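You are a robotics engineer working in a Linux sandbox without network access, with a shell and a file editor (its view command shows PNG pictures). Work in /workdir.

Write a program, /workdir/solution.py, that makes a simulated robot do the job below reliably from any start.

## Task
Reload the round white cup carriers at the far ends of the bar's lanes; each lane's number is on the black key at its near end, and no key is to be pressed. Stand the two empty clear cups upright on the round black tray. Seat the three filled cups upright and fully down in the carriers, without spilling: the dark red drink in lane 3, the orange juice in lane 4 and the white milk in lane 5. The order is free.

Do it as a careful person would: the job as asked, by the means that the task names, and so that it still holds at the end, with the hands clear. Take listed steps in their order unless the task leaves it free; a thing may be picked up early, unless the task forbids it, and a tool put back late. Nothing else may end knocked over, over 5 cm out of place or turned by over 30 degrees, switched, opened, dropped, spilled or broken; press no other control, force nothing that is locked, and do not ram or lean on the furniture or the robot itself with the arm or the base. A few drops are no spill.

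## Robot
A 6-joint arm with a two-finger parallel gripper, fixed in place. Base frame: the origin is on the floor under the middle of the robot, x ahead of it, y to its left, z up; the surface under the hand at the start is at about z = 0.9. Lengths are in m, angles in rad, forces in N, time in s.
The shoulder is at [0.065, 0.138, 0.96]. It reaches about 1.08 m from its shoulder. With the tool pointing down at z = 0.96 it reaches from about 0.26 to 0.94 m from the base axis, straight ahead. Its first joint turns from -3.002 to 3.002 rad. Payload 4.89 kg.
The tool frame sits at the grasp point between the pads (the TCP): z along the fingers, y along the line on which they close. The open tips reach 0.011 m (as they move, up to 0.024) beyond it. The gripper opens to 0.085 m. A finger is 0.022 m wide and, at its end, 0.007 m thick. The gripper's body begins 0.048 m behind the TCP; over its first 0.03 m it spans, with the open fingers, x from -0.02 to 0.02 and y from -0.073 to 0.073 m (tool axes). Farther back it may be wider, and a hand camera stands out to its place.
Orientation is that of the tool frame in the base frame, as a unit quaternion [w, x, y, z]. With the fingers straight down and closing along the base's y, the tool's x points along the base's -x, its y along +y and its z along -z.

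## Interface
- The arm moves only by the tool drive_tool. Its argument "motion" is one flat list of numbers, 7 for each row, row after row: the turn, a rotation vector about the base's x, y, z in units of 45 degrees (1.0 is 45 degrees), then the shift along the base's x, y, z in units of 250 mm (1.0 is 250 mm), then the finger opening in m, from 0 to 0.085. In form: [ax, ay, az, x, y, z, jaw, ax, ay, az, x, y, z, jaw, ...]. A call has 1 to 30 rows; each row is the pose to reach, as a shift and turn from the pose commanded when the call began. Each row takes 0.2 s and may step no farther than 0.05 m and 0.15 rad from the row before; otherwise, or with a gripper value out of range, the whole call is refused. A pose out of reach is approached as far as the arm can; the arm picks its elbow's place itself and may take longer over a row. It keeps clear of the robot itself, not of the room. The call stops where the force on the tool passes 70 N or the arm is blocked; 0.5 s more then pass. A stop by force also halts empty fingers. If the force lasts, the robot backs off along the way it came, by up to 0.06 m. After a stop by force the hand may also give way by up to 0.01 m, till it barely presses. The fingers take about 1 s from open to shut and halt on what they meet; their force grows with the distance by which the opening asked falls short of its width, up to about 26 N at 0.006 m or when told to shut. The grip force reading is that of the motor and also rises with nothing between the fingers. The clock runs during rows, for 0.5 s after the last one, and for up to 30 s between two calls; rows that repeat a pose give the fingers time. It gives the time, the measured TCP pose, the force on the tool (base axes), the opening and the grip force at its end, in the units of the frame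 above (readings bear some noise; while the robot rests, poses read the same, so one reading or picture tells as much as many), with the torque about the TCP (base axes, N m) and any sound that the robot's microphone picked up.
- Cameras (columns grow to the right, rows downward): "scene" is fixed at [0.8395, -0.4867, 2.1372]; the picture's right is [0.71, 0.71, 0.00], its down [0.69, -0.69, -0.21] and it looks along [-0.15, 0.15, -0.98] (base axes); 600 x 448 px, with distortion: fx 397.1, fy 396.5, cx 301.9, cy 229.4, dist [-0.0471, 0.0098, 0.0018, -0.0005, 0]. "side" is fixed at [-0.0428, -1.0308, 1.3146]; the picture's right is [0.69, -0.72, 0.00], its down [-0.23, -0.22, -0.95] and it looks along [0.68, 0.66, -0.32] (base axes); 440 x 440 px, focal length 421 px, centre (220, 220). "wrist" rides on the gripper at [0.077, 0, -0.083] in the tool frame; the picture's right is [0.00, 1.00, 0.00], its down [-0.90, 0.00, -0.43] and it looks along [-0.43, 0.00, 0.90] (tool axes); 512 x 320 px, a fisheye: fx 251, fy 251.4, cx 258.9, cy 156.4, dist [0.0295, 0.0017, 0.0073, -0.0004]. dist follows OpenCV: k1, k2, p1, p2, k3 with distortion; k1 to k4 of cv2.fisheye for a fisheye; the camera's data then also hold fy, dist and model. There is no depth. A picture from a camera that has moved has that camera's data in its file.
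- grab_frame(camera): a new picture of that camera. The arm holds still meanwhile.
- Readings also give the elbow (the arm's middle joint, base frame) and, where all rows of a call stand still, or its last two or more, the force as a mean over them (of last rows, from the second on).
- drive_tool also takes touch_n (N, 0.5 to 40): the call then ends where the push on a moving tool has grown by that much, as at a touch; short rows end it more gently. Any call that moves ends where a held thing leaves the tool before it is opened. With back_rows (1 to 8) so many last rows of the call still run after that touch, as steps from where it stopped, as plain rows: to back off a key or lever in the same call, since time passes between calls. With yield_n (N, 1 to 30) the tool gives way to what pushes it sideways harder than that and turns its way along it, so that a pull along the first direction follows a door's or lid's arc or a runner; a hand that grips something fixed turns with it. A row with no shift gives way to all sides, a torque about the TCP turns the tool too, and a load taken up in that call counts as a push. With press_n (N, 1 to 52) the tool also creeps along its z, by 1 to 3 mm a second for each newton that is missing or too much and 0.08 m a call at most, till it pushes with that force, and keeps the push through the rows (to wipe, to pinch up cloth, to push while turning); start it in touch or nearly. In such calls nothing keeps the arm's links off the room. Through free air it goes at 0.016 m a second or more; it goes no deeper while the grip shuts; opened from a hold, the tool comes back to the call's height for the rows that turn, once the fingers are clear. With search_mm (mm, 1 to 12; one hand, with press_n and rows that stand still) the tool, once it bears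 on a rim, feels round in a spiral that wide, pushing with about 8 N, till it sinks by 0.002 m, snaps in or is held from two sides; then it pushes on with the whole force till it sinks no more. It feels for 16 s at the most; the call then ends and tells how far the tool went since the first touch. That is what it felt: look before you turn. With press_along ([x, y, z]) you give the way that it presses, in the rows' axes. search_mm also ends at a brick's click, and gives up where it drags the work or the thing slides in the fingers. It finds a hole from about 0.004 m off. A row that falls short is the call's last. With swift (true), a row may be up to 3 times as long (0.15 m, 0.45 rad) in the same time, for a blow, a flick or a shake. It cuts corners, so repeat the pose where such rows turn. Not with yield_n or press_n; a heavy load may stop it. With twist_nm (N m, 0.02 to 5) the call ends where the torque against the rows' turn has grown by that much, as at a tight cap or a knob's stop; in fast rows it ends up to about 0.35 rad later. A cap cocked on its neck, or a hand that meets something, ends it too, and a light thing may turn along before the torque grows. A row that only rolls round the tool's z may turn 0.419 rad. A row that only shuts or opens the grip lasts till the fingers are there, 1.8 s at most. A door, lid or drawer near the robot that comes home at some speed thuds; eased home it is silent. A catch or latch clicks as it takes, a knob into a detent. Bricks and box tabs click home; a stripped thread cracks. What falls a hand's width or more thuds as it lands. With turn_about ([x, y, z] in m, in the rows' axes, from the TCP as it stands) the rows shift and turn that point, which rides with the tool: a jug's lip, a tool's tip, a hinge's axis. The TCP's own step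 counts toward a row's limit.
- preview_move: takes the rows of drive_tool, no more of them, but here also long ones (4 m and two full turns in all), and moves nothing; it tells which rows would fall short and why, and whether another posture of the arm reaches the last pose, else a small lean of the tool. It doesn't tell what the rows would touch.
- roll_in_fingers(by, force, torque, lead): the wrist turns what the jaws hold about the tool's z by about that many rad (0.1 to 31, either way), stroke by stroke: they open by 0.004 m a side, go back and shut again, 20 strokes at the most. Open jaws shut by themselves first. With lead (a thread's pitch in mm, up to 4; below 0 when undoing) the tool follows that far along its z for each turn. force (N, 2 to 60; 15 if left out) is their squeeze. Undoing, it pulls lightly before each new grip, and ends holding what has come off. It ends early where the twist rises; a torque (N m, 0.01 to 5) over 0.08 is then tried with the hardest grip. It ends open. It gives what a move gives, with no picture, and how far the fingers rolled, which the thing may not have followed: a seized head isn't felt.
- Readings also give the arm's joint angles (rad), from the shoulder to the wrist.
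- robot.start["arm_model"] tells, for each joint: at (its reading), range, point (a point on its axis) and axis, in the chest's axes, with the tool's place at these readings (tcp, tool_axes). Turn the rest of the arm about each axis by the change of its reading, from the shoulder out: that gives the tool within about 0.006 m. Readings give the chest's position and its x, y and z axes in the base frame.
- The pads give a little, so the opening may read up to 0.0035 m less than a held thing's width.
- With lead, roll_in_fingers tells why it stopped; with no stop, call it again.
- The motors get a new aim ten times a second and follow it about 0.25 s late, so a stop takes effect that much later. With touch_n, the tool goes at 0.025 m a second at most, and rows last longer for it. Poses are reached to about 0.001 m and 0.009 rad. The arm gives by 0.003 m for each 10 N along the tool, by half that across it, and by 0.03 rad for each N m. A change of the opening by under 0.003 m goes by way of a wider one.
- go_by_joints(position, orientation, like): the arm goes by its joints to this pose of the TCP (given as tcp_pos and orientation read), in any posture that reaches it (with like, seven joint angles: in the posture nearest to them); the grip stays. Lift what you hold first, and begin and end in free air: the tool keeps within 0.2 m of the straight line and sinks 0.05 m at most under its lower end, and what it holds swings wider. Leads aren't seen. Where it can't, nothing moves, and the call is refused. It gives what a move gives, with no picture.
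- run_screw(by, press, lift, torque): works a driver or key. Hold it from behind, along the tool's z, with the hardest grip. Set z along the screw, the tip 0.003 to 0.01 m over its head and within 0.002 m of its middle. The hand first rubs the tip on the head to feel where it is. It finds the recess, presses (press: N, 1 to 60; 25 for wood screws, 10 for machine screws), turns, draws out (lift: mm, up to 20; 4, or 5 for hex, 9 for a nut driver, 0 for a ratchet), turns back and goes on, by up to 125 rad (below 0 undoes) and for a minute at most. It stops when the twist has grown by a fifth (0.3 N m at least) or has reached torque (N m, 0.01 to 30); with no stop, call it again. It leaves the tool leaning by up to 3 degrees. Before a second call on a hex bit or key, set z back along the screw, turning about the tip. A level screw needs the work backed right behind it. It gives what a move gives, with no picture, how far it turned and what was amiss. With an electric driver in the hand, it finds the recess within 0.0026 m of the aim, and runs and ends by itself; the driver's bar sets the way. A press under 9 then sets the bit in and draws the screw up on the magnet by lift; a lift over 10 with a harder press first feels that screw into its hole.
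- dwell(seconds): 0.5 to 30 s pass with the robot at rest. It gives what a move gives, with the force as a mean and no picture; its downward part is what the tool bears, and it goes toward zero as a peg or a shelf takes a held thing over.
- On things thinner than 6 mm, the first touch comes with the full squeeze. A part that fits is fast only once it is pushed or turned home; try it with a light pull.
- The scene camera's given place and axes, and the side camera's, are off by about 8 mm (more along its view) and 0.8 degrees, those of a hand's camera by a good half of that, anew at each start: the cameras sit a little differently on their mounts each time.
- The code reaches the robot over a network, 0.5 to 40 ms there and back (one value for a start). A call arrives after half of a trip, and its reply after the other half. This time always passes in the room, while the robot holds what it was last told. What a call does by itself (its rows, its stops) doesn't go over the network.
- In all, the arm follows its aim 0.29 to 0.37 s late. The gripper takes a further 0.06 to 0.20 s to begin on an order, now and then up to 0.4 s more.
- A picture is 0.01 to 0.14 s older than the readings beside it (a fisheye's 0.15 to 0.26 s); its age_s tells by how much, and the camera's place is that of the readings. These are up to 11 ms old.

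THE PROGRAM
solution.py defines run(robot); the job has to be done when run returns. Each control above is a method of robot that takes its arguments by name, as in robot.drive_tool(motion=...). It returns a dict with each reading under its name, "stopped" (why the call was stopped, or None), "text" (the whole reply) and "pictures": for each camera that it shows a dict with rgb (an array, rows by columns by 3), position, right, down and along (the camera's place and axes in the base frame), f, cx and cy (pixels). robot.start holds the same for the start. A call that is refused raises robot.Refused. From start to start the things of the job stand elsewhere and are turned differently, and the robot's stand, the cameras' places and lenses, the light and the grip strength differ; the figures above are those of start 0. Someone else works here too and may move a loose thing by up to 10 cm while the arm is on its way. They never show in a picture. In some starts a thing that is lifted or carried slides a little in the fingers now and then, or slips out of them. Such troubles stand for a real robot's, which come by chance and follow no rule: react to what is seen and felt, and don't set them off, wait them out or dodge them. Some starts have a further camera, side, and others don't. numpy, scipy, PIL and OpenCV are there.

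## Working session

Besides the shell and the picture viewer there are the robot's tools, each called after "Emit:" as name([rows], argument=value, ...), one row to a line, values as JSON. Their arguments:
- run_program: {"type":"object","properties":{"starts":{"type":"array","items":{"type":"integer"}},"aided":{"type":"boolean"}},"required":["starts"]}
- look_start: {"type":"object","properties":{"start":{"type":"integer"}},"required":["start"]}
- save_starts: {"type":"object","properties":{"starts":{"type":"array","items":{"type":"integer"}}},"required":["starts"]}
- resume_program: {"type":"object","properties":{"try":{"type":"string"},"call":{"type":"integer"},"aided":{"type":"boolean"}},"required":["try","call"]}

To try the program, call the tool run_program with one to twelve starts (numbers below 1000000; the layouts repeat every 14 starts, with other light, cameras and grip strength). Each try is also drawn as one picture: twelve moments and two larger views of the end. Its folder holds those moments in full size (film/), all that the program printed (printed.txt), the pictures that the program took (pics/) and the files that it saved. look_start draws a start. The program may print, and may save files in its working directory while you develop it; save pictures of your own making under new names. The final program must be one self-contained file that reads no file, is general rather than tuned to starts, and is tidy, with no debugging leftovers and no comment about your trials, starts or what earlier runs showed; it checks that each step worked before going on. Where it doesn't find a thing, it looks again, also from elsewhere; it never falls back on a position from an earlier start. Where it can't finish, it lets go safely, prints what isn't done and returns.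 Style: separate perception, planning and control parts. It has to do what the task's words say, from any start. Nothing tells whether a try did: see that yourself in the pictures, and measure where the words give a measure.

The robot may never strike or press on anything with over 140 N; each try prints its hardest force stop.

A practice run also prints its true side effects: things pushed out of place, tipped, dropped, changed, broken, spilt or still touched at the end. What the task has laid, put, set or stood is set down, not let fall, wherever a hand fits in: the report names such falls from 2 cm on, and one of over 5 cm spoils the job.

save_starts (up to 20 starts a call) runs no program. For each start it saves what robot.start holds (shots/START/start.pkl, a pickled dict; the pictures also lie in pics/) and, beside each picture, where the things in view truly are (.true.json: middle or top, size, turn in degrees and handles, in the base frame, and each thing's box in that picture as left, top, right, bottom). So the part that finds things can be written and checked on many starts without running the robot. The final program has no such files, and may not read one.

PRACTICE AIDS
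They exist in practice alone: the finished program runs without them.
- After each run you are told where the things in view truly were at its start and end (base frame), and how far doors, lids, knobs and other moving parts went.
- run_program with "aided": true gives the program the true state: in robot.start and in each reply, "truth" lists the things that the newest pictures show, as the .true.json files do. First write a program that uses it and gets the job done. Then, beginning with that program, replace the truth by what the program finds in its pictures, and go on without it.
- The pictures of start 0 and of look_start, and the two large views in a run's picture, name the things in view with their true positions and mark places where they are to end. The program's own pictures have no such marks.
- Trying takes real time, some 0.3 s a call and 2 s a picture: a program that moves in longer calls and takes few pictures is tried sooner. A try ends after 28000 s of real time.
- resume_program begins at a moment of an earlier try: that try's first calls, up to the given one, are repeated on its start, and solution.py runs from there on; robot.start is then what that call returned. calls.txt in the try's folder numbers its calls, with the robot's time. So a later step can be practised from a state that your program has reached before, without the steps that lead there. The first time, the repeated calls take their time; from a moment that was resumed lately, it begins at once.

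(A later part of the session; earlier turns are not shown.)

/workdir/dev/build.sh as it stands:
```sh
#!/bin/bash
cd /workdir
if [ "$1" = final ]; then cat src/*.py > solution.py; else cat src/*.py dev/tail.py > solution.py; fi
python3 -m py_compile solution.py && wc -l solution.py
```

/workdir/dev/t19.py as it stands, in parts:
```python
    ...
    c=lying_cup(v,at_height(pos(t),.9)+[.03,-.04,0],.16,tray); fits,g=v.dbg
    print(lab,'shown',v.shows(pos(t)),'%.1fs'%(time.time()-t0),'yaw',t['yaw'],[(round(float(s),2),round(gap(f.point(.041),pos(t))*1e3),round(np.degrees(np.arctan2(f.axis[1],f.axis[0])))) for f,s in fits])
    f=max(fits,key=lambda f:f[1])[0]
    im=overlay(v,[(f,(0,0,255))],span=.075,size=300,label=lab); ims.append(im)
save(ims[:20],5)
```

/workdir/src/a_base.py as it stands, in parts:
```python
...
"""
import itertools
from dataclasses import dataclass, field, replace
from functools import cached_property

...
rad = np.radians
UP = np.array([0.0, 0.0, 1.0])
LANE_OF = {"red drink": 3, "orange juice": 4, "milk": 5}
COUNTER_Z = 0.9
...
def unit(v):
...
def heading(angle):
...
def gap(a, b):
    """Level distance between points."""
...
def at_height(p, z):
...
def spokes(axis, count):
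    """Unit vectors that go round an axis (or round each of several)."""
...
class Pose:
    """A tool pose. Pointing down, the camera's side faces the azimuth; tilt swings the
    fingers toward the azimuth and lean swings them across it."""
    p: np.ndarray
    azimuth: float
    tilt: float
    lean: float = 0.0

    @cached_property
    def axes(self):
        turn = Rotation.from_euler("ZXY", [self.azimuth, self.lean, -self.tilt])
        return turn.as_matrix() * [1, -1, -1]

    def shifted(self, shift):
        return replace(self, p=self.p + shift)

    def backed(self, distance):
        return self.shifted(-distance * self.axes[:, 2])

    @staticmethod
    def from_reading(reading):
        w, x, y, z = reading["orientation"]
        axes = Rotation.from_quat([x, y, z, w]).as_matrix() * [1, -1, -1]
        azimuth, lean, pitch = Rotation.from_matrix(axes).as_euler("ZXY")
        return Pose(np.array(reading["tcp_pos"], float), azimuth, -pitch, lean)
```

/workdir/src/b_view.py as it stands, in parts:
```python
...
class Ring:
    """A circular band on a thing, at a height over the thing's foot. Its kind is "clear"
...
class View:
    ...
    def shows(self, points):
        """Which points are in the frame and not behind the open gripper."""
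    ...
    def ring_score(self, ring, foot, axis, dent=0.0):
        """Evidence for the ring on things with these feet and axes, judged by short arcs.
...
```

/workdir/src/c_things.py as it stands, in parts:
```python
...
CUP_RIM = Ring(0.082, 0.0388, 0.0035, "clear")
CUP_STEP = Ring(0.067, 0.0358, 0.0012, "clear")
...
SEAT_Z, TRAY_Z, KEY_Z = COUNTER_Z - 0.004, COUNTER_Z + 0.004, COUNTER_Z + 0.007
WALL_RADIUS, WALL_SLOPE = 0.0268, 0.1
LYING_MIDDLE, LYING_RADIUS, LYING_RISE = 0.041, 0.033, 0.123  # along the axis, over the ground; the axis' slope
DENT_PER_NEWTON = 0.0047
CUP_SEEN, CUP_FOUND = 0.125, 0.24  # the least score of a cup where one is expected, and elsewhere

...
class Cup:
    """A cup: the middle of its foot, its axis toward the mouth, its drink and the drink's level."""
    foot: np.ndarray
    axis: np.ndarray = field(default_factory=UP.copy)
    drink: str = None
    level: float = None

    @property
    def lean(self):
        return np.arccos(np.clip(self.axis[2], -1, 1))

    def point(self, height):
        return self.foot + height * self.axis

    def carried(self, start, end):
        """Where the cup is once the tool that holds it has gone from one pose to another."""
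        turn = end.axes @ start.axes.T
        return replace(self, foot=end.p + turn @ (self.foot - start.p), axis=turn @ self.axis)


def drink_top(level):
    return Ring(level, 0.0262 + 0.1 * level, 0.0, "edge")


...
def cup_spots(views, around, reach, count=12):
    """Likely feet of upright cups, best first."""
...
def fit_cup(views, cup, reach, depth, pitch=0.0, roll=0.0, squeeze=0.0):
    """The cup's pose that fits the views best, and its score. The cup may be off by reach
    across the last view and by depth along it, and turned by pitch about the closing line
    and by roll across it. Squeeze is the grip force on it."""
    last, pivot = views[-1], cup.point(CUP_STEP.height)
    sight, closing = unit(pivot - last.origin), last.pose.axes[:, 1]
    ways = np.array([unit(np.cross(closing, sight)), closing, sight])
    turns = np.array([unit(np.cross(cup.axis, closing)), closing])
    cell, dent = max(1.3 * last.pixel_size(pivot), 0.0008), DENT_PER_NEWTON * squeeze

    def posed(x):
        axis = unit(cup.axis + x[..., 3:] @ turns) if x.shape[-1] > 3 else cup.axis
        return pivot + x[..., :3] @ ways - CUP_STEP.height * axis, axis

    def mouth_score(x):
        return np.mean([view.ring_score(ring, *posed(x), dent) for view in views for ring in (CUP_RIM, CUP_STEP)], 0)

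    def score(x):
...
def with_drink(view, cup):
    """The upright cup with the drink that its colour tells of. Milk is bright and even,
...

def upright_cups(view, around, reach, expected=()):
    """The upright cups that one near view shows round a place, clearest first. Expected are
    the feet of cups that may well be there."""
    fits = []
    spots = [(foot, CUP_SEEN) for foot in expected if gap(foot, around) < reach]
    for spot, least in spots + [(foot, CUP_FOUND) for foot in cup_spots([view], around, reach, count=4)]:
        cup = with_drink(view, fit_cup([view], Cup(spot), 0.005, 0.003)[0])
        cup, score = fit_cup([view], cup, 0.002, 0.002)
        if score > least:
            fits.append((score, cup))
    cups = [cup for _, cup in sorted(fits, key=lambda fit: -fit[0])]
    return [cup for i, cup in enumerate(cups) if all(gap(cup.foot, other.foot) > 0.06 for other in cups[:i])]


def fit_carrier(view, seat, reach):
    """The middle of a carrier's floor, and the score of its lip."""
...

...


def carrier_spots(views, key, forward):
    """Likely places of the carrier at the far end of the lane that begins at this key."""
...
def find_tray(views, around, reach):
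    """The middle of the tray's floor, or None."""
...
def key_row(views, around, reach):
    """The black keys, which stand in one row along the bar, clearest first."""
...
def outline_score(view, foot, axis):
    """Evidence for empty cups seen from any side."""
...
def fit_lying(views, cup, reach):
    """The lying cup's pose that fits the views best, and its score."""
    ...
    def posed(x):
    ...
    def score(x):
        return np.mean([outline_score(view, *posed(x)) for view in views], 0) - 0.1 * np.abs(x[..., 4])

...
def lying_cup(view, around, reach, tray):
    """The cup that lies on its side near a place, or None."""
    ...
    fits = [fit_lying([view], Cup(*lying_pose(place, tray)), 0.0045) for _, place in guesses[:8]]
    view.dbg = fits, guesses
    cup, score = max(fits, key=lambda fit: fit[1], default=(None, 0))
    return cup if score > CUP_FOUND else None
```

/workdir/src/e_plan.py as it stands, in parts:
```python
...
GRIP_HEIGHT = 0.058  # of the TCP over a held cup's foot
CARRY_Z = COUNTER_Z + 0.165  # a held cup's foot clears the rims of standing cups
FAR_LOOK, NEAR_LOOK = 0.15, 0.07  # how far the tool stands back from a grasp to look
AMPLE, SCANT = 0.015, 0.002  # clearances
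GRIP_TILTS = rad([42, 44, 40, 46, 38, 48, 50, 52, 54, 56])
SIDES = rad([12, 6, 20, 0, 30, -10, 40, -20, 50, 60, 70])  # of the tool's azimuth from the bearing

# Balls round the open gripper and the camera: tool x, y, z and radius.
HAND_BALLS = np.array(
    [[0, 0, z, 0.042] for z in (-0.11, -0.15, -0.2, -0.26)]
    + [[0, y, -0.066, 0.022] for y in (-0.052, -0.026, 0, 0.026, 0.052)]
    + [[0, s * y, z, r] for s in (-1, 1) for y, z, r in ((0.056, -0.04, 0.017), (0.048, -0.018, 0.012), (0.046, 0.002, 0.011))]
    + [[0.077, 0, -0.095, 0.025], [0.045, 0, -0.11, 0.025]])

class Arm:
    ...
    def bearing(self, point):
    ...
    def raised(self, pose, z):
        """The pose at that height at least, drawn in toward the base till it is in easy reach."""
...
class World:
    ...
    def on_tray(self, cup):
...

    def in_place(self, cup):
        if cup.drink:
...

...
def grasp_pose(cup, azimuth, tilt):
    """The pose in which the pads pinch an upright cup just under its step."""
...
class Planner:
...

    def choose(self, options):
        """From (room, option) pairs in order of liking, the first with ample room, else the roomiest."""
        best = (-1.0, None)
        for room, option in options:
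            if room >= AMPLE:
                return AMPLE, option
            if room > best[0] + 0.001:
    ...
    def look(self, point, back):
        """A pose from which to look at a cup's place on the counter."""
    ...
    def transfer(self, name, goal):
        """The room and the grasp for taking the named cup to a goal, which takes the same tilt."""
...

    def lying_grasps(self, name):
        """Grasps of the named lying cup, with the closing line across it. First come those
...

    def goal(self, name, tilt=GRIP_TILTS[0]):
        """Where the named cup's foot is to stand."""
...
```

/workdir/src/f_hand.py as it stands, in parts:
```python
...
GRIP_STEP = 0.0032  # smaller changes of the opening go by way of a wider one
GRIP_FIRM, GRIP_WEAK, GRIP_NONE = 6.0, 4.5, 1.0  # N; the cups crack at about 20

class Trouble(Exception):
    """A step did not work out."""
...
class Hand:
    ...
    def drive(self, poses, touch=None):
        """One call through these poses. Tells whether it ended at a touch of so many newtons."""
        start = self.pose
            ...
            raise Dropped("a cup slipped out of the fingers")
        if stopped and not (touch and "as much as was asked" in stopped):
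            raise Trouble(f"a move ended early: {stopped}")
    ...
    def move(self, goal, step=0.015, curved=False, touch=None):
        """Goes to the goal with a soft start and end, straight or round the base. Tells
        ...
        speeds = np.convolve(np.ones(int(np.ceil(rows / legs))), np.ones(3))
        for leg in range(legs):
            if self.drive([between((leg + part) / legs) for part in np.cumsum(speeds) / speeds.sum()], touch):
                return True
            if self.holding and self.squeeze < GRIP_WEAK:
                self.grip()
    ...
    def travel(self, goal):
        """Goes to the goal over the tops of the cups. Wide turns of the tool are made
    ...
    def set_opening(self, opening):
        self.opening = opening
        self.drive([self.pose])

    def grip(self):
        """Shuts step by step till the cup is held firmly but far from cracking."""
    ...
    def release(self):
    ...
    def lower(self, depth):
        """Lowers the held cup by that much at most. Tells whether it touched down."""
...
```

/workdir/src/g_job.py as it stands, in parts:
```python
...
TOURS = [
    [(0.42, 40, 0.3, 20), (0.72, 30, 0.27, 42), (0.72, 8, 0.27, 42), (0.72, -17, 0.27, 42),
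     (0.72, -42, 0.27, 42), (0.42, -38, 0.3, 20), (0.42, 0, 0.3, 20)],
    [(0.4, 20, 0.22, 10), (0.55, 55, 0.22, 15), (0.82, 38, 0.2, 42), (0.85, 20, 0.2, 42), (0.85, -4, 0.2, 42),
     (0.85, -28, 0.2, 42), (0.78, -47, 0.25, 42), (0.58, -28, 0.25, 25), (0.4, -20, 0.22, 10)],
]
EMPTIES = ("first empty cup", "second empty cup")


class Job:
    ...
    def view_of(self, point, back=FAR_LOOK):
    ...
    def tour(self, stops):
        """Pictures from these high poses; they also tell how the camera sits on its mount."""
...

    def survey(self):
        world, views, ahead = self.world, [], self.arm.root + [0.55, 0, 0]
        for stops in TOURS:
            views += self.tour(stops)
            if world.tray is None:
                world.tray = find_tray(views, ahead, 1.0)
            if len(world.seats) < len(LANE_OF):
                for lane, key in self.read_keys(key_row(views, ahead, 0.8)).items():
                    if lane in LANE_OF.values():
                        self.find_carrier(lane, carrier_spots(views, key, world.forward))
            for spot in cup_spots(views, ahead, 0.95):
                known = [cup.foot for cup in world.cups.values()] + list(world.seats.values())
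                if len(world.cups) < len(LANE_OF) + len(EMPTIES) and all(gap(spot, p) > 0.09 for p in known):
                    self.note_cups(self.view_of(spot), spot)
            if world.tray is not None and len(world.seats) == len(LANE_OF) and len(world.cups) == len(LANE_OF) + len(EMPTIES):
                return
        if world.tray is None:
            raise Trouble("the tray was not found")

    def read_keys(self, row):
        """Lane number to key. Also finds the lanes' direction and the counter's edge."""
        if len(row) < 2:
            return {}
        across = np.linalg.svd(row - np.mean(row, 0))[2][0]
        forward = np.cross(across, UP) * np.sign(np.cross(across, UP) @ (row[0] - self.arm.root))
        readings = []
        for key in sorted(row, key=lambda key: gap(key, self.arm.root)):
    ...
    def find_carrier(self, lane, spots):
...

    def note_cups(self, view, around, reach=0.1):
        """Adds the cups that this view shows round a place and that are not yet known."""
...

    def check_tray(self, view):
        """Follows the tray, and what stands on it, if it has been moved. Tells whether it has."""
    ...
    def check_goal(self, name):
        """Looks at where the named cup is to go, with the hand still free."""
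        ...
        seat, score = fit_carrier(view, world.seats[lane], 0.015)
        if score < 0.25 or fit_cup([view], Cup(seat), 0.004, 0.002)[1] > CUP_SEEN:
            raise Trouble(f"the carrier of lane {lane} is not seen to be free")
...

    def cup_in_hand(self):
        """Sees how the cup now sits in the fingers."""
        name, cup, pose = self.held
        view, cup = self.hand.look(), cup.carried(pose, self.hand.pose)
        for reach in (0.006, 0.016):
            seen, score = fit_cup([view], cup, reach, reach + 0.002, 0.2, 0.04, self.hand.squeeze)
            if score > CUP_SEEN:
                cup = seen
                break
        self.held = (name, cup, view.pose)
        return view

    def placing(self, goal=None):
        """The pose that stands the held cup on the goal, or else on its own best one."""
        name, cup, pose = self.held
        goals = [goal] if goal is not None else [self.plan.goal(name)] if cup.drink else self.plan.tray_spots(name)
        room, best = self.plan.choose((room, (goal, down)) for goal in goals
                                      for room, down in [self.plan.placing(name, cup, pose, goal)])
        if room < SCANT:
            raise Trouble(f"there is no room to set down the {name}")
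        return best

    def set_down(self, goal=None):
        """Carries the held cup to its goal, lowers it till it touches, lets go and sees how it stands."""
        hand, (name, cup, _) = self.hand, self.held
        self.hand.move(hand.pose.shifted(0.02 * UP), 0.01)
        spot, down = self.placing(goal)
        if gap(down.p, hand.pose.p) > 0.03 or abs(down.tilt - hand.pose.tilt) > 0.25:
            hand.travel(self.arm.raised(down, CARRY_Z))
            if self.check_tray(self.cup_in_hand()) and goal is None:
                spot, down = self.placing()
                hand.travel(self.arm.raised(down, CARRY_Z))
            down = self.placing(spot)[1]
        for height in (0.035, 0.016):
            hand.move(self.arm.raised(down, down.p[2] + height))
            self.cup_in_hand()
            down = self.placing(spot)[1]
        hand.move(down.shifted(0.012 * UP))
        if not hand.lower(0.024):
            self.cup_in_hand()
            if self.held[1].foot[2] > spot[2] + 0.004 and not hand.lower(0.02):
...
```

View /workdir/view/a.png

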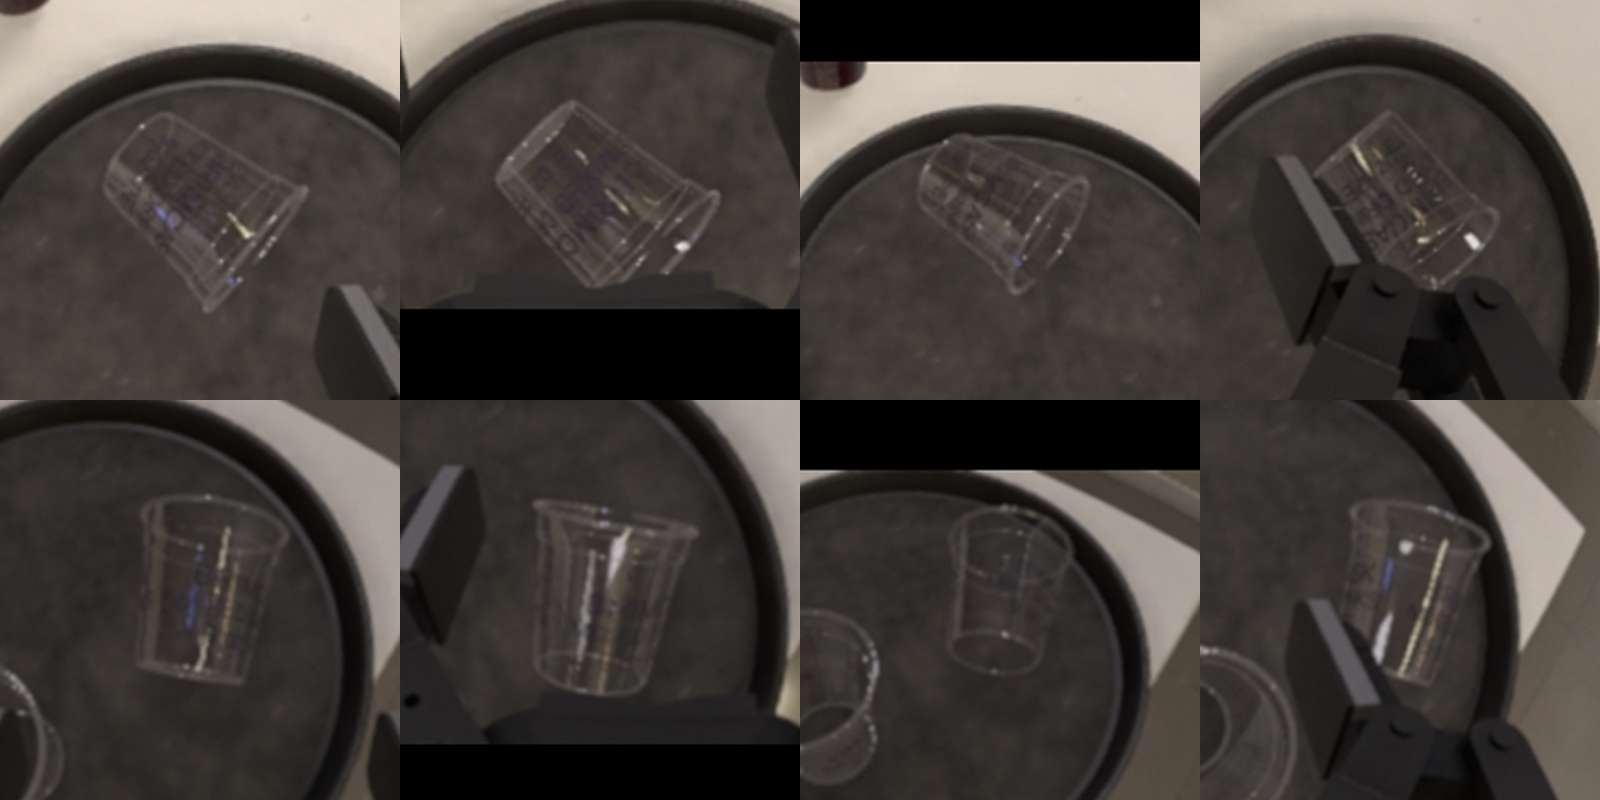

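```bash
cd /workdir/dev && sed -i 's/^    print(lab,/    if not fits: continue\n    print(lab,/; s/if L and .search. in tag: yield/if L and "search" in tag and not(run[-1]=="0" and i>28): yield/' t19.py && sed -i 's/^    im=overlay/    print("    ",((f.point(.041)-pos(t))*1e3).round(1),round(np.degrees(f.lean)))\n    im=overlay/' t19.py && python3 t19.py
```

```text
012_start0 24 shown True 2.7s yaw -88.0 [(0.55, 3, -168), (0.54, 3, -168), (0.55, 3, -168), (0.12, 10, 30), (0.13, 2, -77), (0.15, 10, 13), (0.18, 2, 17), (0.12, 5, -58)]
     [1.6 2.4 1.2] 84
012_start0 25 shown True 2.4s yaw -88.0 [(0.45, 2, -169), (0.12, 2, 22), (0.11, 2, 22), (0.45, 2, -169), (0.11, 18, -86), (0.14, 12, 9), (0.09, 2, -3), (0.45, 2, -169)]
     [2.2 0.8 1.2] 83
012_start0 26 shown True 3.0s yaw -88.0 [(0.59, 3, -168), (0.59, 3, -168), (0.59, 3, -168), (0.16, 11, 21), (0.39, 3, -165), (0.12, 4, 47), (0.12, 11, 23), (0.19, 24, -136)]
     [ 1.1  2.9 -1.2] 84
012_start0 27 shown False 1.8s yaw -88.0 [(0.12, 15, 10), (0.11, 19, -16), (0.12, 15, 10), (0.11, 17, 5), (0.08, 10, -75), (0.14, 25, -86), (0.12, 43, 75), (0.08, 21, -16)]
     [ 14.8 -20.6  -1.2] 89
012_start0 28 shown True 2.1s yaw -88.0 [(0.53, 3, -168), (0.53, 3, -168), (0.1, 12, -2), (0.53, 3, -168), (0.07, 17, 3), (0.07, 13, 50), (0.12, 10, 29), (0.14, 8, -146)]
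     [ 2.4  1.1 -2.5] 84
012_start8 87 shown True 3.0s yaw -159.0 [(0.15, 34, 136), (0.31, 2, -65), (0.12, 39, 123), (0.32, 1, -65), (0.1, 64, 5), (0.11, 40, 140), (0.13, 51, 160), (0.15, 27, 107)]
     [-0.7 -1.3  1. ] 83
012_start8 88 shown True 2.9s yaw -159.0 [(0.47, 2, -66), (0.47, 2, -66), (0.23, 2, -65), (0.13, 0, 130), (0.14, 6, 116), (0.14, 6, 116), (0.14, 14, -158), (0.09, 15, -159)]
     [-0.4 -1.5  4. ] 83
012_start8 89 shown True 3.0s yaw -159.0 [(0.41, 4, -65), (0.12, 133, 93), (0.41, 4, -65), (0.1, 129, 41), (0.13, 21, 127), (0.13, 135, -114), (0.09, 130, 57), (0.13, 131, 51)]
     [-2.3  2.9  5.8] 83
012_start8 90 shown True 2.8s yaw -159.0 [(0.33, 2, -64), (0.13, 20, 96), (0.07, 21, 57), (0.11, 123, 32), (0.13, 21, 97), (0.08, 118, -175), (0.34, 2, -64), (0.1, 24, 39)]
     [0.7 2.1 4.5] 83
012_start8 91 shown True 3.0s yaw -159.0 [(0.38, 3, -66), (0.38, 3, -66), (0.38, 3, -66), (0.1, 50, 147), (0.16, 30, 23), (0.1, 11, 123), (0.11, 38, 24), (0.1, 47, 139)]
     [-2.3 -1.3  2.5] 83
over_e5 shown True 3.1s yaw -177.0 [(0.27, 3, -84), (0.26, 4, -84), (0.11, 7, 112), (0.28, 4, -83), (0.12, 11, 113), (0.06, 19, 126), (0.14, 4, -90), (0.08, 22, 79)]
     [-3.6  0.9  2.8] 84
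after_e4 shown True 2.7s yaw -177.0 [(0.44, 4, -83), (0.43, 4, -83), (0.11, 73, -148), (0.1, 81, -138), (0.1, 41, -165), (0.15, 8, 107), (0.12, 53, 54), (0.07, 36, 40)]
     [0.6 3.6 0.5] 83
```

View /workdir/view/a.png

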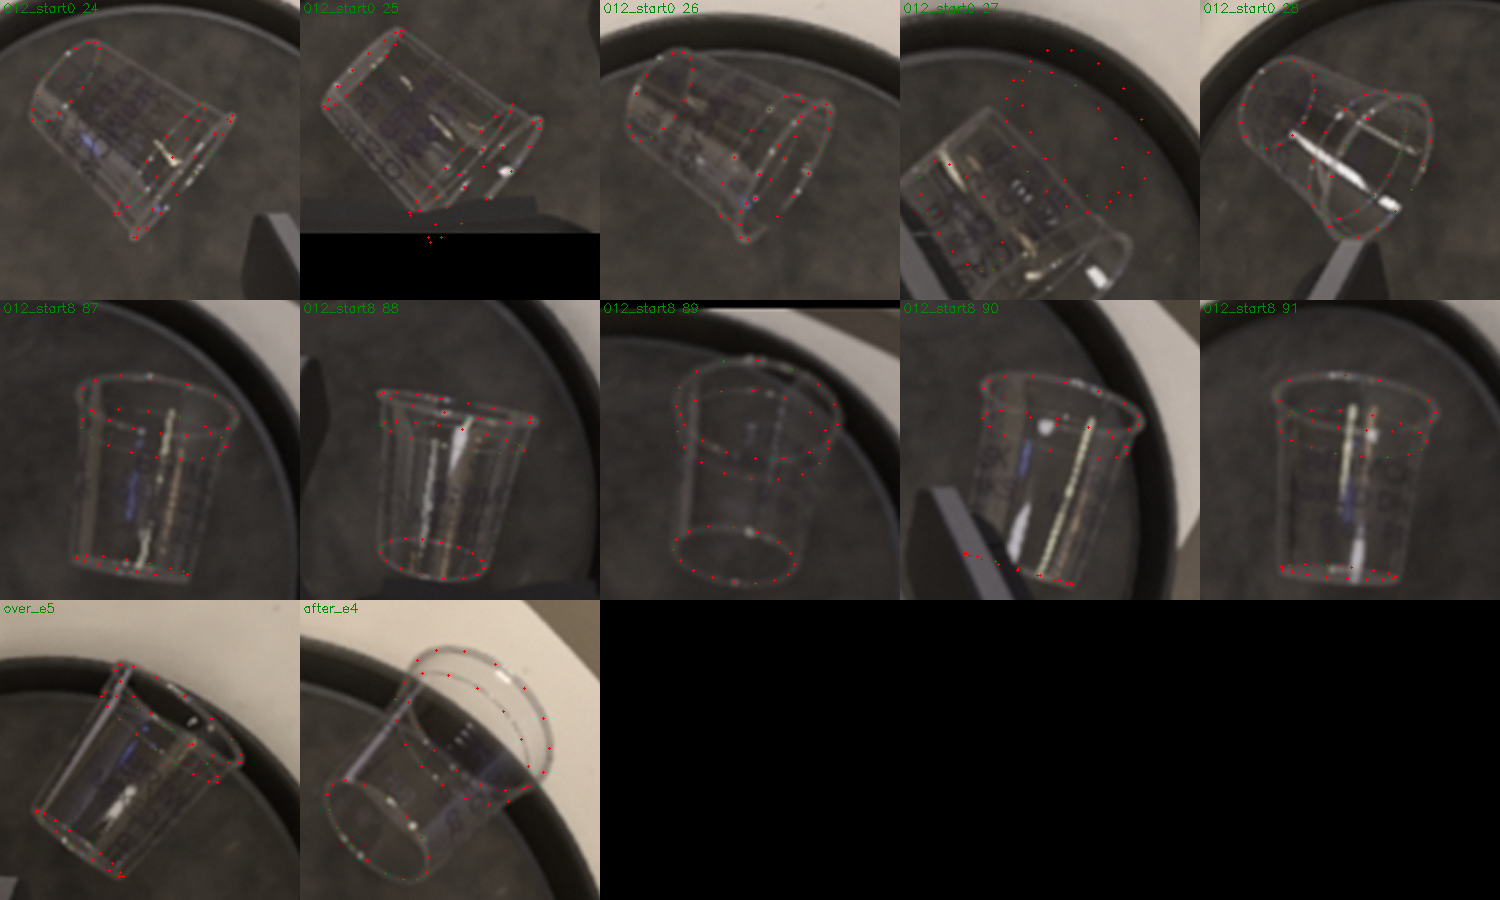

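```bash
cd /workdir && python3 - <<'E'
def sub(f,a,b):
    s=open(f).read(); assert a in s,(f,a); open(f,'w').write(s.replace(a,b,1))
def between(f,a,b,new):
    s=open(f).read(); i=s.index(a); j=s.index(b,i) if b else len(s); open(f,'w').write(s[:i]+new+s[j:])
c='src/c_things.py'
sub(c,'''    def point(self, height):''','''    @property
    def lying(self):
        return self.lean > rad(45)

    @property
    def least_score(self):
        """What a fit must score to confirm the cup where it is expected."""
        return CUP_FAINT if self.drink is None and not self.lying else CUP_CLEAR

    def point(self, height):''')
sub(c,'CUP_SEEN, CUP_FOUND = 0.125, 0.24  # the least score of a cup where one is expected, and elsewhere','CUP_CLEAR, CUP_FAINT = 0.22, 0.125  # least scores of a fit; an empty cup in a carrier shows faintly')
sub(c,'''    ways = np.array([unit(np.cross(closing, sight)), closing, sight])''','''    ways = np.array([unit(np.cross(closing, UP)), closing, sight])''')
sub(c,'''        return np.mean([view.ring_score(ring, *posed(x), dent) for view in views for ring in (CUP_RIM, CUP_STEP)], 0)
''','''        rings = [view.ring_score(ring, *posed(x), dent) for view in views for ring in (CUP_RIM, CUP_STEP)]
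        return np.mean(rings, 0) - 0.03 * np.linalg.norm(x[..., :3] / [reach, reach, depth], axis=-1)
''')
between(c,'def upright_cups','def fit_carrier','''def upright_cups(view, around, reach, seats, expected=()):
    """The upright cups that one near view shows round a place: in the carriers, where cups
    are expected, or elsewhere."""
    likely = [cup for cup in [*map(Cup, seats), *expected] if gap(cup.foot, around) < reach]
    others = [Cup(foot) for foot in cup_spots([view], around, reach, count=4)
              if all(gap(foot, seat) > 0.06 for seat in seats)]
    fits = []
    for guess in likely + others:
        cup = with_drink(view, fit_cup([view], guess, 0.006, 0.004)[0])
        cup, score = fit_cup([view], cup, 0.003, 0.002)
        if score > (cup.least_score if guess in likely else CUP_CLEAR) and view.shows(cup.point(CUP_RIM.height)):
            fits.append((score, cup))
    cups = [cup for _, cup in sorted(fits, key=lambda fit: -fit[0])]
    return [cup for i, cup in enumerate(cups) if all(gap(cup.foot, other.foot) > 0.06 for other in cups[:i])]


''')
sub(c,'''        return np.mean([outline_score(view, *posed(x)) for view in views], 0) - 0.1 * np.abs(x[..., 4])''','''        return np.mean([outline_score(view, *posed(x)) for view in views], 0) - np.abs(x) @ [0, 0, 12, 0, 0.3]''')
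sub(c,'''    view.dbg = fits, guesses
''','')
sub(c,'return cup if score > CUP_FOUND else None','return cup if score > CUP_CLEAR else None')
sub(c,'Ring(level, 0.0262 + 0.1 * level, 0.0, "edge")','Ring(level, WALL_RADIUS + WALL_SLOPE * level - 0.0006, 0.0, "edge")')

e='src/e_plan.py'
sub(e,'''SIDES = rad([12, 6, 20, 0, 30, -10, 40, -20, 50, 60, 70])  # of the tool's azimuth from the bearing
''','''SIDES = rad([12, 6, 20, 0, 30, -10, 40, -20, 50, 60, 70])  # of the tool's azimuth from the bearing

# Ways to take a lying cup: the tool's azimuth from the cup's mouth, its tilt and its lean.
# From the mouth's side the cup can be stood up; taken otherwise it can only be turned round.
LEANS = (0, 12, -12, 24, -24)
RIGHTING_WAYS = rad([(0, tilt, lean) for tilt in (-34, -40, -27, -20) for lean in LEANS])
TURNING_WAYS = rad([(turn, tilt, lean) for tilt in (0, 12, -12, 24, -24, 38, -38) for lean in LEANS for turn in (0, 180)])
''')
sub(e,'''    def in_place(self, cup):''','''    def grounded(self, cup):
        """The cup as it would stand: in the carrier, on the tray or on the counter."""
        if cup.lean > rad(3):
            return cup
        seat = next((seat for seat in self.seats.values() if gap(cup.foot, seat) < 0.005), None)
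        ground = TRAY_Z if self.on_tray(cup) else COUNTER_Z
        return replace(cup, foot=at_height(cup.foot, ground) if seat is None else seat, axis=UP)

    def in_place(self, cup):''')
between(e,'    def lying_grasps','    def goal','''    def lying_grasp(self, name, cup, ways):
        """The room and the pose for taking the named cup, lying thus, in one of these ways."""
        posts, mouthward = self.world.posts(name), np.arctan2(cup.axis[1], cup.axis[0])
        poses = (Pose(cup.point(GRIP_HEIGHT - 0.003), mouthward + turn, tilt, lean).backed(0.004) for turn, tilt, lean in ways)
        return self.choose(((self.room([pose, pose.backed(0.035), pose.backed(NEAR_LOOK), pose.shifted(0.03 * UP)], posts), pose)
                            for pose in poses), TIGHT)

    def laying(self, name, held, pose):
        """The room and the tool pose that lay the cup, as it is held in this pose, on the
        tray so that it can then be stood up."""
        posts = self.world.posts(name)

        def option(spot, side):
            turn = self.arm.bearing(spot) + np.pi + side - np.arctan2(held.axis[1], held.axis[0])
            turned = replace(pose, azimuth=pose.azimuth + turn, lean=0.0)
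            down = turned.shifted(spot + LYING_RADIUS * UP - held.carried(pose, turned).point(LYING_MIDDLE))
            room = self.room([down, down.backed(NEAR_LOOK), down.shifted(0.03 * UP)], posts)
            if room > SCANT:
                room = min(room, self.lying_grasp(name, held.carried(pose, down), RIGHTING_WAYS[:6])[0])
            return room, down

        spots = sorted(self.tray_spots(name), key=lambda spot: gap(spot, self.world.tray))
        return self.choose((option(spot, side) for side in rad([0, 30, -30, 60, -60, 90, -90]) for spot in spots), TIGHT)

    def fallen_grasp(self, name):
        """The room and the grasp for the named lying cup, and whether that grasp stands it up."""
        cup = self.world.cups[name]
        room, pose = self.lying_grasp(name, cup, RIGHTING_WAYS)
        if room > SCANT and any(self.placing(name, cup, pose, spot)[0] > SCANT for spot in self.tray_spots(name)):
            return room, pose, True
        for way in TURNING_WAYS:
            room, pose = self.lying_grasp(name, cup, [way])
            if room > SCANT and self.laying(name, cup, pose)[0] > SCANT:
                return room, pose, False
        return -1.0, None, False

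    def tray_spots(self, name):
        """Free places on the tray for the named cup. Those come first that let two cups
        stand side by side, a little on the robot's side of the middle."""
        tray, others = self.world.tray, [cup for key, cup in self.world.cups.items() if key != name]
        outward = heading(self.arm.bearing(tray))
        spots = [p for radius in (0.075, 0.1, 0.035) for p in tray + radius * spokes(UP, 16)]

        def apart(spot):
            return min([gap(spot, cup.point(height)) for cup in others for height in (0, 0.08)] + [0.135])

        def liking(spot):
            along, across = (spot - tray) @ outward, (spot - tray) @ np.cross(UP, outward)
            return 3 * apart(spot) - abs(along + 0.028) - abs(abs(across) - 0.07)

        return sorted((spot for spot in spots if apart(spot) > 0.1), key=liking, reverse=True)

''')
sub(e,'AMPLE, SCANT = 0.015, 0.002  # clearances','AMPLE, TIGHT, SCANT = 0.015, 0.008, 0.002  # clearances')
sub(e,'''    def choose(self, options):
        """From (room, option) pairs in order of liking, the first with ample room, else the roomiest."""
        best = (-1.0, None)
        for room, option in options:
            if room >= AMPLE:
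                return AMPLE, option''','''    @staticmethod
    def choose(options, enough=AMPLE):
        """From (room, option) pairs in order of liking, the first with enough room, else the roomiest."""
        best = (-1.0, None)
        for room, option in options:
            if room >= enough:
                return enough, option''')
between(e,'    def goal',None,'''    def goal(self, name):
        """Where the named cup's foot is to stand, or None while that place is taken."""
        cups = self.world.cups
        if not cups[name].drink:
            return self.choose((self.grasp(name, spot, GRIP_TILTS[0])[0], spot) for spot in self.tray_spots(name))[1]
        seat = self.world.seats.get(LANE_OF[cups[name].drink])
        if seat is not None and all(gap(cup.point(LYING_MIDDLE), seat) > 0.085 for key, cup in cups.items() if key != name):
            return seat
        return None

    def next_cup(self, names):
        """The cup to move next, or None: its goal is free and the arm has room. Fallen cups
        go first, then those bound farthest, since they need the flattest grip."""
        def room(name):
            if self.world.cups[name].lying:
                return AMPLE if self.fallen_grasp(name)[0] > SCANT else -1.0
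            return self.transfer(name, goals[name])[0]

        goals = {name: goal for name in names for goal in [self.goal(name)] if goal is not None}
        order = sorted(goals, key=lambda name: (self.world.cups[name].lying, gap(goals[name], self.arm.root)), reverse=True)
        best, name = self.choose((room(name), name) for name in order)
        return name if best > SCANT else None
''')

f='src/f_hand.py'
sub(f,'GRIP_FIRM, GRIP_WEAK, GRIP_NONE = 6.0, 4.5, 1.0','GRIP_FIRM, GRIP_WEAK, GRIP_NONE = 7.0, 4.5, 1.0')
sub(f,'''        """One call through these poses. Tells whether it ended at a touch of so many newtons."""''','''        """One call through these poses. Tells whether it ended early, at a touch of so many
        newtons or as a cup that is not yet held shifted between the fingers."""''')
sub(f,'''        if stopped and not (touch and "as much as was asked" in stopped):''','''        if stopped and "as much as was asked" not in stopped and "left the tool" not in stopped:''')
sub(f,'''        for leg in range(legs):
            if self.drive([between((leg + part) / legs) for part in np.cumsum(speeds) / speeds.sum()], touch):
                return True
''','''        for leg in range(legs):
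            if self.drive([between((leg + part) / legs) for part in np.cumsum(speeds) / speeds.sum()], touch) and touch:
                return True
''')
sub(f,'''        self.opening = opening
        self.drive([self.pose])
''','''        self.opening = opening
        if self.drive([self.pose]):
            self.drive([self.pose])
''')

g='src/g_job.py'
between(g,'    def survey','    def read_keys','''    def survey(self):
        """Finds the tray, the carriers and the cups, as far as they are not known."""
        world, views, ahead = self.world, [], self.arm.root + [0.55, 0, 0]
        for stops in TOURS:
            if world.tray is not None and len(world.seats) == len(LANE_OF) and len(world.cups) == len(ALL_CUPS):
                return
            views += self.tour(stops)
            if world.tray is None:
                world.tray = find_tray(views, ahead, 1.0)
            looked = list(world.seats.values())
            if len(world.seats) < len(LANE_OF):
                for lane, key in self.read_keys(key_row(views, ahead, 0.8)).items():
                    if lane in LANE_OF.values() and lane not in world.seats:
                        self.find_carrier(lane, carrier_spots(views, key, world.forward))
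            for spot in cup_spots(views, ahead, 0.95):
                known = [cup.foot for cup in world.cups.values()] + list(world.seats.values())
                on_counter = world.edge is None or (spot - world.edge) @ world.forward > 0.02
                if len(world.cups) < len(ALL_CUPS) and on_counter and all(gap(spot, p) > 0.07 for p in known):
                    self.note_cups(self.view_of(spot), spot, 0.1)
            for seat in looked:
                if len(world.cups) < len(ALL_CUPS):
                    self.note_cups(self.view_of(seat, NEAR_LOOK - 0.02), seat, 0.03)
        if world.tray is None:
            raise Trouble("the tray was not found")

''')
between(g,'    def note_cups','    def check_tray','''    def note_cups(self, view, around, reach):
        """Adds the cups that this view shows round a place and that are not yet known."""
        cups = self.world.cups
        for cup in upright_cups(view, around, reach, self.world.seats.values()):
            name = cup.drink or next((name for name in EMPTIES if name not in cups), None)
            if name and name not in cups and all(gap(cup.foot, other.foot) > 0.06 for other in cups.values()):
                cups[name] = cup

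    def spot_again(self, name, view, reach, expected=True):
        """Updates the named cup, and others that have moved, from a view. Tells whether the
        cup shows there upright."""
        world, seen = self.world, False
        cups, last = world.cups, world.grounded(world.cups[name])
        for cup in upright_cups(view, last.foot, reach, world.seats.values(), [last] * expected):
            alike = [key for key in cups if cups[key].drink == cup.drink]
            key = min(alike, key=lambda key: gap(cups[key].foot, cup.foot), default=None)
            if key and (key == name or 0.015 < gap(cups[key].foot, cup.foot) < reach) and not (seen and key == name):
                cups[key] = world.grounded(replace(cups[key], foot=cup.foot, axis=cup.axis))
                seen |= key == name
        return seen

    def search(self, name):
        """Looks for a cup that is not where it was, first there and then round about. One
        that is not found is forgotten, so that a new survey looks for it."""
        last = self.world.cups[name]
        outward = heading(self.arm.bearing(last.foot))
        aside = np.cross(UP, outward)
        for shift in (0 * UP, -0.1 * outward, 0.12 * aside, -0.12 * aside, 0.12 * outward, 0.26 * aside, -0.26 * aside):
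            pose = self.plan.look(last.foot + shift, FAR_LOOK + 0.03)
            if pose is None:
                continue
            self.hand.travel(pose)
            view = self.hand.look()
            lying = None if last.drink else lying_cup(view, at_height(last.foot + shift, TRAY_Z), 0.17, self.world.tray)
            if lying and all(gap(lying.foot, cup.foot) > 0.03 for key, cup in self.world.cups.items() if key != name):
                self.world.cups[name] = lying
                return
            if self.spot_again(name, view, 0.35, expected=False):
                return
        del self.world.cups[name]
        raise Trouble("it was not found again")

''')
between(g,'        if score < 0.25 or fit_cup','    def cup_in_hand','''        if score < 0.25 or fit_cup([view], Cup(seat), 0.004, 0.003)[1] > CUP_FAINT:
            self.note_cups(view, seat, 0.03)
            raise Trouble(f"the carrier of lane {lane} is not seen to be free")
        world.seats[lane] = seat

    # -- handling cups

    def close_in(self, name, grasp):
        """From the far look into the grasp, checking the cup twice on the way; then grips it.
        Tells whether the cup was where it should be."""
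        hand, cup = self.hand, self.world.cups[name]
        turn = 0.15 if cup.lean > rad(3) else 0
        for back, reach, touch in ((NEAR_LOOK, 0.009, None), (0, 0.006, 4)):
            if hand.move(grasp.backed(back), touch=touch):
                break
            views = [hand.look()]
            seen, score = fit_lying(views, cup, 0.0045) if cup.lying else fit_cup(views, cup, reach, 0.004, turn, turn)
            if score < cup.least_score:
                break
            if back:
                seen = self.world.grounded(seen)
            grasp, cup = grasp.shifted(seen.point(GRIP_HEIGHT) - cup.point(GRIP_HEIGHT)), seen
            self.world.cups[name] = cup
        else:
            if np.linalg.norm(grasp.p - hand.pose.p) > 0.0015:
                hand.move(grasp)
            self.held = (name, cup, hand.pose)
            hand.grip()
            return True
        hand.move(grasp.backed(NEAR_LOOK + 0.02))
        return False

    def pick_upright(self, name, goal):
        """Takes the named cup where it is now seen to stand. Tells whether it is held."""
        cups = self.world.cups
        for _ in range(3):
            room, grasp = self.plan.transfer(name, goal)
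            if room < SCANT:
                raise Trouble("there is no room to take it")
            self.hand.travel(grasp.backed(FAR_LOOK))
            before = dict(cups)
            if not self.spot_again(name, self.hand.look(), 0.15):
                self.search(name)
                return False
            if all(gap(before[key].foot, cup.foot) < 0.015 for key, cup in cups.items()):
                return self.close_in(name, grasp_pose(cups[name], grasp.azimuth, grasp.tilt))
        return False

    def right_cup(self, name):
        """Stands the named fallen cup up on the tray, or else first lays it down more handily."""
        hand, cups = self.hand, self.world.cups
        room, grasp, righting = self.plan.fallen_grasp(name)
        if room < SCANT:
            raise Trouble("it lies out of reach")
        before, hover = cups[name], self.arm.raised(grasp.backed(NEAR_LOOK + 0.04), COUNTER_Z)
        hand.travel(hover)
        cups[name], score = fit_lying([hand.look()], before, 0.009)
        shift = cups[name].point(GRIP_HEIGHT) - before.point(GRIP_HEIGHT)
        if score < CUP_CLEAR:
            self.search(name)
        elif np.linalg.norm(shift) < 0.01 and cups[name].axis @ before.axis > np.cos(0.1):
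            if self.close_in(name, grasp.shifted(shift)):
                self.set_down() if righting else self.lay_down()

    def lay_down(self):
        """Lays the held cup on the tray so that it can be stood up from there."""
        hand, (name, cup, pose) = self.hand, self.held
        room, down = self.plan.laying(name, cup, pose)
        if room < SCANT:
            raise Trouble("there is no room to turn it round")
        hand.move(hand.pose.shifted(0.03 * UP), 0.01)
        hand.travel(down.shifted(0.03 * UP))
        hand.move(down.shifted(0.012 * UP))
        hand.lower(0.018)
        self.world.cups[name], self.held = cup.carried(pose, hand.pose), None
        hand.release()
        hand.move(hand.pose.backed(NEAR_LOOK))
        self.search(name)

''')
between(g,'    def cup_in_hand',None,'''    def cup_in_hand(self):
        """Sees how the cup now sits in the fingers."""
        name, cup, pose = self.held
        view, cup = self.hand.look(), cup.carried(pose, self.hand.pose)
        for reach in (0.006, 0.016):
            seen, score = fit_cup([view], cup, reach, reach + 0.002, 0.2, 0.04, self.hand.squeeze)
            if score > CUP_CLEAR:
                cup = seen
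                break
        self.held = (name, cup, view.pose)
        return view

    def placing(self, goal=None):
        """The goal, if none is given the held cup's best one, and the pose that stands it there."""
        name, cup, pose = self.held
        goals = [goal] if goal is not None else self.plan.tray_spots(name)
        room, best = self.plan.choose((room, (goal, down)) for goal in goals
                                      for room, down in [self.plan.placing(name, cup, pose, goal)])
        if room < SCANT:
            raise Trouble("there is no room to set it down")
        return best

    def set_down(self, goal=None):
        """Carries the held cup to the goal or else the tray, lowers it till it touches and lets go."""
        hand = self.hand
        hand.move(hand.pose.shifted(0.02 * UP), 0.01)
        spot, down = self.placing(goal)
        if gap(down.p, hand.pose.p) > 0.03 or abs(down.tilt - hand.pose.tilt) > 0.25:
            hand.travel(self.arm.raised(down, CARRY_Z))
            view = self.cup_in_hand()
            if goal is None and self.check_tray(view):
                spot, down = self.placing()
                hand.travel(self.arm.raised(down, CARRY_Z))
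            down = self.placing(spot)[1]
        for height in (0.035, 0.016):
            hand.move(self.arm.raised(down, down.p[2] + height))
            self.cup_in_hand()
            down = self.placing(spot)[1]
        hand.move(down.shifted(0.012 * UP))
        if not hand.lower(0.024):
            self.cup_in_hand()
            if self.held[1].foot[2] > spot[2] + 0.004 and not hand.lower(0.02):
                raise Trouble("it met nothing to stand on")
        self.let_go()

    def let_go(self):
        """Opens, backs off and notes from three views how the cup stands."""
        hand, (name, cup, pose) = self.hand, self.held
        cup = cup.carried(pose, hand.pose)
        cup = self.world.cups[name] = replace(cup, foot=cup.point(GRIP_HEIGHT) - GRIP_HEIGHT * UP, axis=UP)
        hand.release()
        self.held, views = None, [hand.look()]
        for back in (NEAR_LOOK, FAR_LOOK - NEAR_LOOK):
            hand.move(hand.pose.backed(back))
            views.insert(0, hand.look())
        seen, score = fit_cup(views, cup, 0.012, 0.008, 0.2, 0.12)
        if score > CUP_CLEAR:
            self.world.cups[name] = seen
            if self.world.in_place(seen):
                self.done.add(name)

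    def put_back(self):
        """Frees the hand after a mishap; a held cup goes back to where it was taken from."""
        hand = self.hand
        if hand.holding:
            cup = self.world.cups[self.held[0]]
            with suppress(Trouble):
                self.lay_down() if cup.lying else self.set_down(cup.foot)
        with suppress(Trouble):
            if hand.holding:
                hand.lower(hand.pose.p[2] - COUNTER_Z - 0.03)
        with suppress(Trouble):
            hand.release()
            if hand.pose.p[2] < CARRY_Z - 0.04:
                hand.move(hand.pose.backed(NEAR_LOOK))

    def shift_cup(self, name):
        """One try at bringing the named cup to its place."""
        cup = self.world.cups[name]
        try:
            if cup.lying:
                self.right_cup(name)
                return
            if gap(cup.foot, self.plan.goal(name)) > 0.03:
                self.check_goal(name)
            goal = self.plan.goal(name)
            if goal is not None and self.pick_upright(name, goal):
                self.set_down(goal if cup.drink else None)
        except Dropped as trouble:
            print(f"{name}: {trouble}")
            self.world.cups[name] = replace(cup, foot=at_height(self.hand.pose.p, COUNTER_Z), axis=UP)
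            self.put_back()
            self.search(name)

    def make_room(self):
        """Has cups on the tray that crowd a fallen one stood elsewhere."""
        cups = self.world.cups
        for fallen in [cup for cup in cups.values() if cup.lying]:
            self.done -= {name for name in EMPTIES if name in cups and gap(cups[name].foot, fallen.point(GRIP_HEIGHT)) < 0.14}

    def review(self):
        """Looks once more at every placed cup; one that is no longer there is to be done again."""
        for name in sorted(self.done, key=lambda name: self.arm.bearing(self.world.cups[name].foot), reverse=True):
            cup = self.world.cups[name]
            view = self.view_of(cup.foot)
            if not cup.drink:
                self.check_tray(view)
            seen = self.spot_again(name, view, 0.15)
            if not seen or gap(cup.foot, self.world.cups[name].foot) > 0.015:
                self.done.remove(name)

    def work(self):
        tries = dict.fromkeys(ALL_CUPS, 0)
        for _ in range(3):
            self.survey()
            while name := self.plan.next_cup([name for name in self.world.cups if name not in self.done and tries[name] < 10]):
                tries[name] += 1
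                try:
                    self.shift_cup(name)
                except Trouble as trouble:
                    print(f"{name}: {trouble}")
                    tries[name] += 2
                    self.put_back()
            self.review()
            if len(self.done) == len(ALL_CUPS):
                return
            self.make_room()


def run(robot):
    job = Job(robot)
    try:
        job.work()
    except (Trouble, robot.Refused) as trouble:
        print(f"Stopped: {trouble}")
        job.put_back()
    left = [name for name in ALL_CUPS if name not in job.done]
    print("Not done: " + ", ".join(left) if left else "All cups are in place.")
''')
sub(g,'EMPTIES = ("first empty cup", "second empty cup")\n','EMPTIES = ("first empty cup", "second empty cup")\nALL_CUPS = (*EMPTIES, *LANE_OF)\n')
sub('src/a_base.py','import itertools\n','import itertools\nfrom contextlib import suppress\n')
E
cat > dev/tail.py <<'E'


import pickle as _pickle, traceback as _tb, time as _time
_run=run; _LOG=[]; _F=open('trace.txt','w'); _M=open('moves.txt','w'); _S={}
def _pos(t): return np.array(t.get('centre',t.get('top')))
def _say(*a): print(_S.get('t'),len(_LOG),*a,file=_F,flush=True)
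def _tag():
    st=[f.name for f in _tb.extract_stack()]
    return '/'.join(n for n in st[st.index('work')+1:] if n not in('shift_cup','drive','drive_tool','grab_frame','look','_tag')) if 'work' in st else 'x'
class _Rec:
    def __init__(s,r): s.r=r; s.start=r.start; s.Refused=r.Refused; s.last=r.start; _S['T']=r.start.get('truth'); s.n=0
    def drive_tool(s,**k):
        s.last=d=s.r.drive_tool(**k); _S['t']=d['time']; s.n+=1; p=Pose.from_reading(d)
        print(s.n,d['time'],_tag(),len(k['motion'])//7,d['tcp_pos'],np.degrees([p.azimuth,p.tilt,p.lean]).round(),'jaw',round(k['motion'][-1],4),d['gripper_width'],d['grip_force'],d['force'],(d['stopped'] or '')[:50],file=_M,flush=True)
        x=[l for l in d['text'].split('\n') if 'leant' in l or 'hear' in l or 'reach' in l or 'sound' in l]
        if (d['stopped'] and 'as was asked' not in d['stopped']) or x: _say('STOP call',s.n,(d['stopped'] or '')[:50],x,d['tcp_pos'],d['force'],d['grip_force'])
        return d
    def grab_frame(s,**k):
        d=s.r.grab_frame(**k); _S['T']=d.get('truth'); s.n+=1
        _LOG.append((_tag(),k['camera'],d,s.last)); return d
    def __getattr__(s,n): return getattr(s.r,n)
def _cup(c):
    T=[t for t in _S['T'] or [] if t['name'] in('plastic cup','cup of red drink')]; e=''
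    if T:
        t=min(T,key=lambda t:gap(_pos(t),c.point(.041))); e=f" err {((c.point(.041)-_pos(t))*1e3).round(1)} true tilt {t['tilt']}"
    return f"{c.drink} {c.foot.round(4)} lean {np.degrees(c.lean):.1f}"+e
def _wrap(name):
    f=globals()[name]
    def g(*a,**k):
        if name=='upright_cups': _S['sc']=[]
        r=f(*a,**k); who=_tb.extract_stack()[-2].name
        if name in('fit_cup','fit_lying'):
            if who in('upright_cups','lying_cup','<listcomp>'): _S.setdefault('sc',[]).append(round(float(r[1]),2))
            else: _say(who,_cup(r[0]),'s %.2f'%r[1],*(['F',a[6]] if len(a)>6 else []))
        elif name=='upright_cups': _say(who,_S['sc'][1::2],' | '.join(map(_cup,r))); _S['sc']=[]
        elif name=='lying_cup': _say('lying',_S.get('sc'),r and (_cup(r),round(float(np.degrees(np.arctan2(r.axis[1],r.axis[0])))))); _S['sc']=[]
        elif name=='digit_scores': _say('key',a[1].round(3),sorted([(round(float(v),2),d) for d,v in r.items()])[:-3:-1])
        elif name=='fit_carrier': _say(name,who,r[0],'%.2f'%r[1])
        else: _say(name,who,r)
        return r
    globals()[name]=g
for _n in('fit_cup','fit_lying','upright_cups','fit_carrier','find_tray','counter_edge','find_mount','digit_scores','lying_cup'): _wrap(_n)
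def run(robot):
    np.set_printoptions(precision=4,suppress=True,linewidth=200); t0=_time.time(); c0=_time.process_time()
    try: _run(_Rec(robot))
    finally:
        _say('END real %.0f cpu %.0f'%(_time.time()-t0,_time.process_time()-c0)); _pickle.dump((robot.start,_LOG),open('log.pkl','wb'))
E
dev/build.sh; df -h /workdir | tail -1; du -sh runs
```

```text
1379 solution.py
/dev/vda        252G  2.5G   79G   4% /
900M	runs
```

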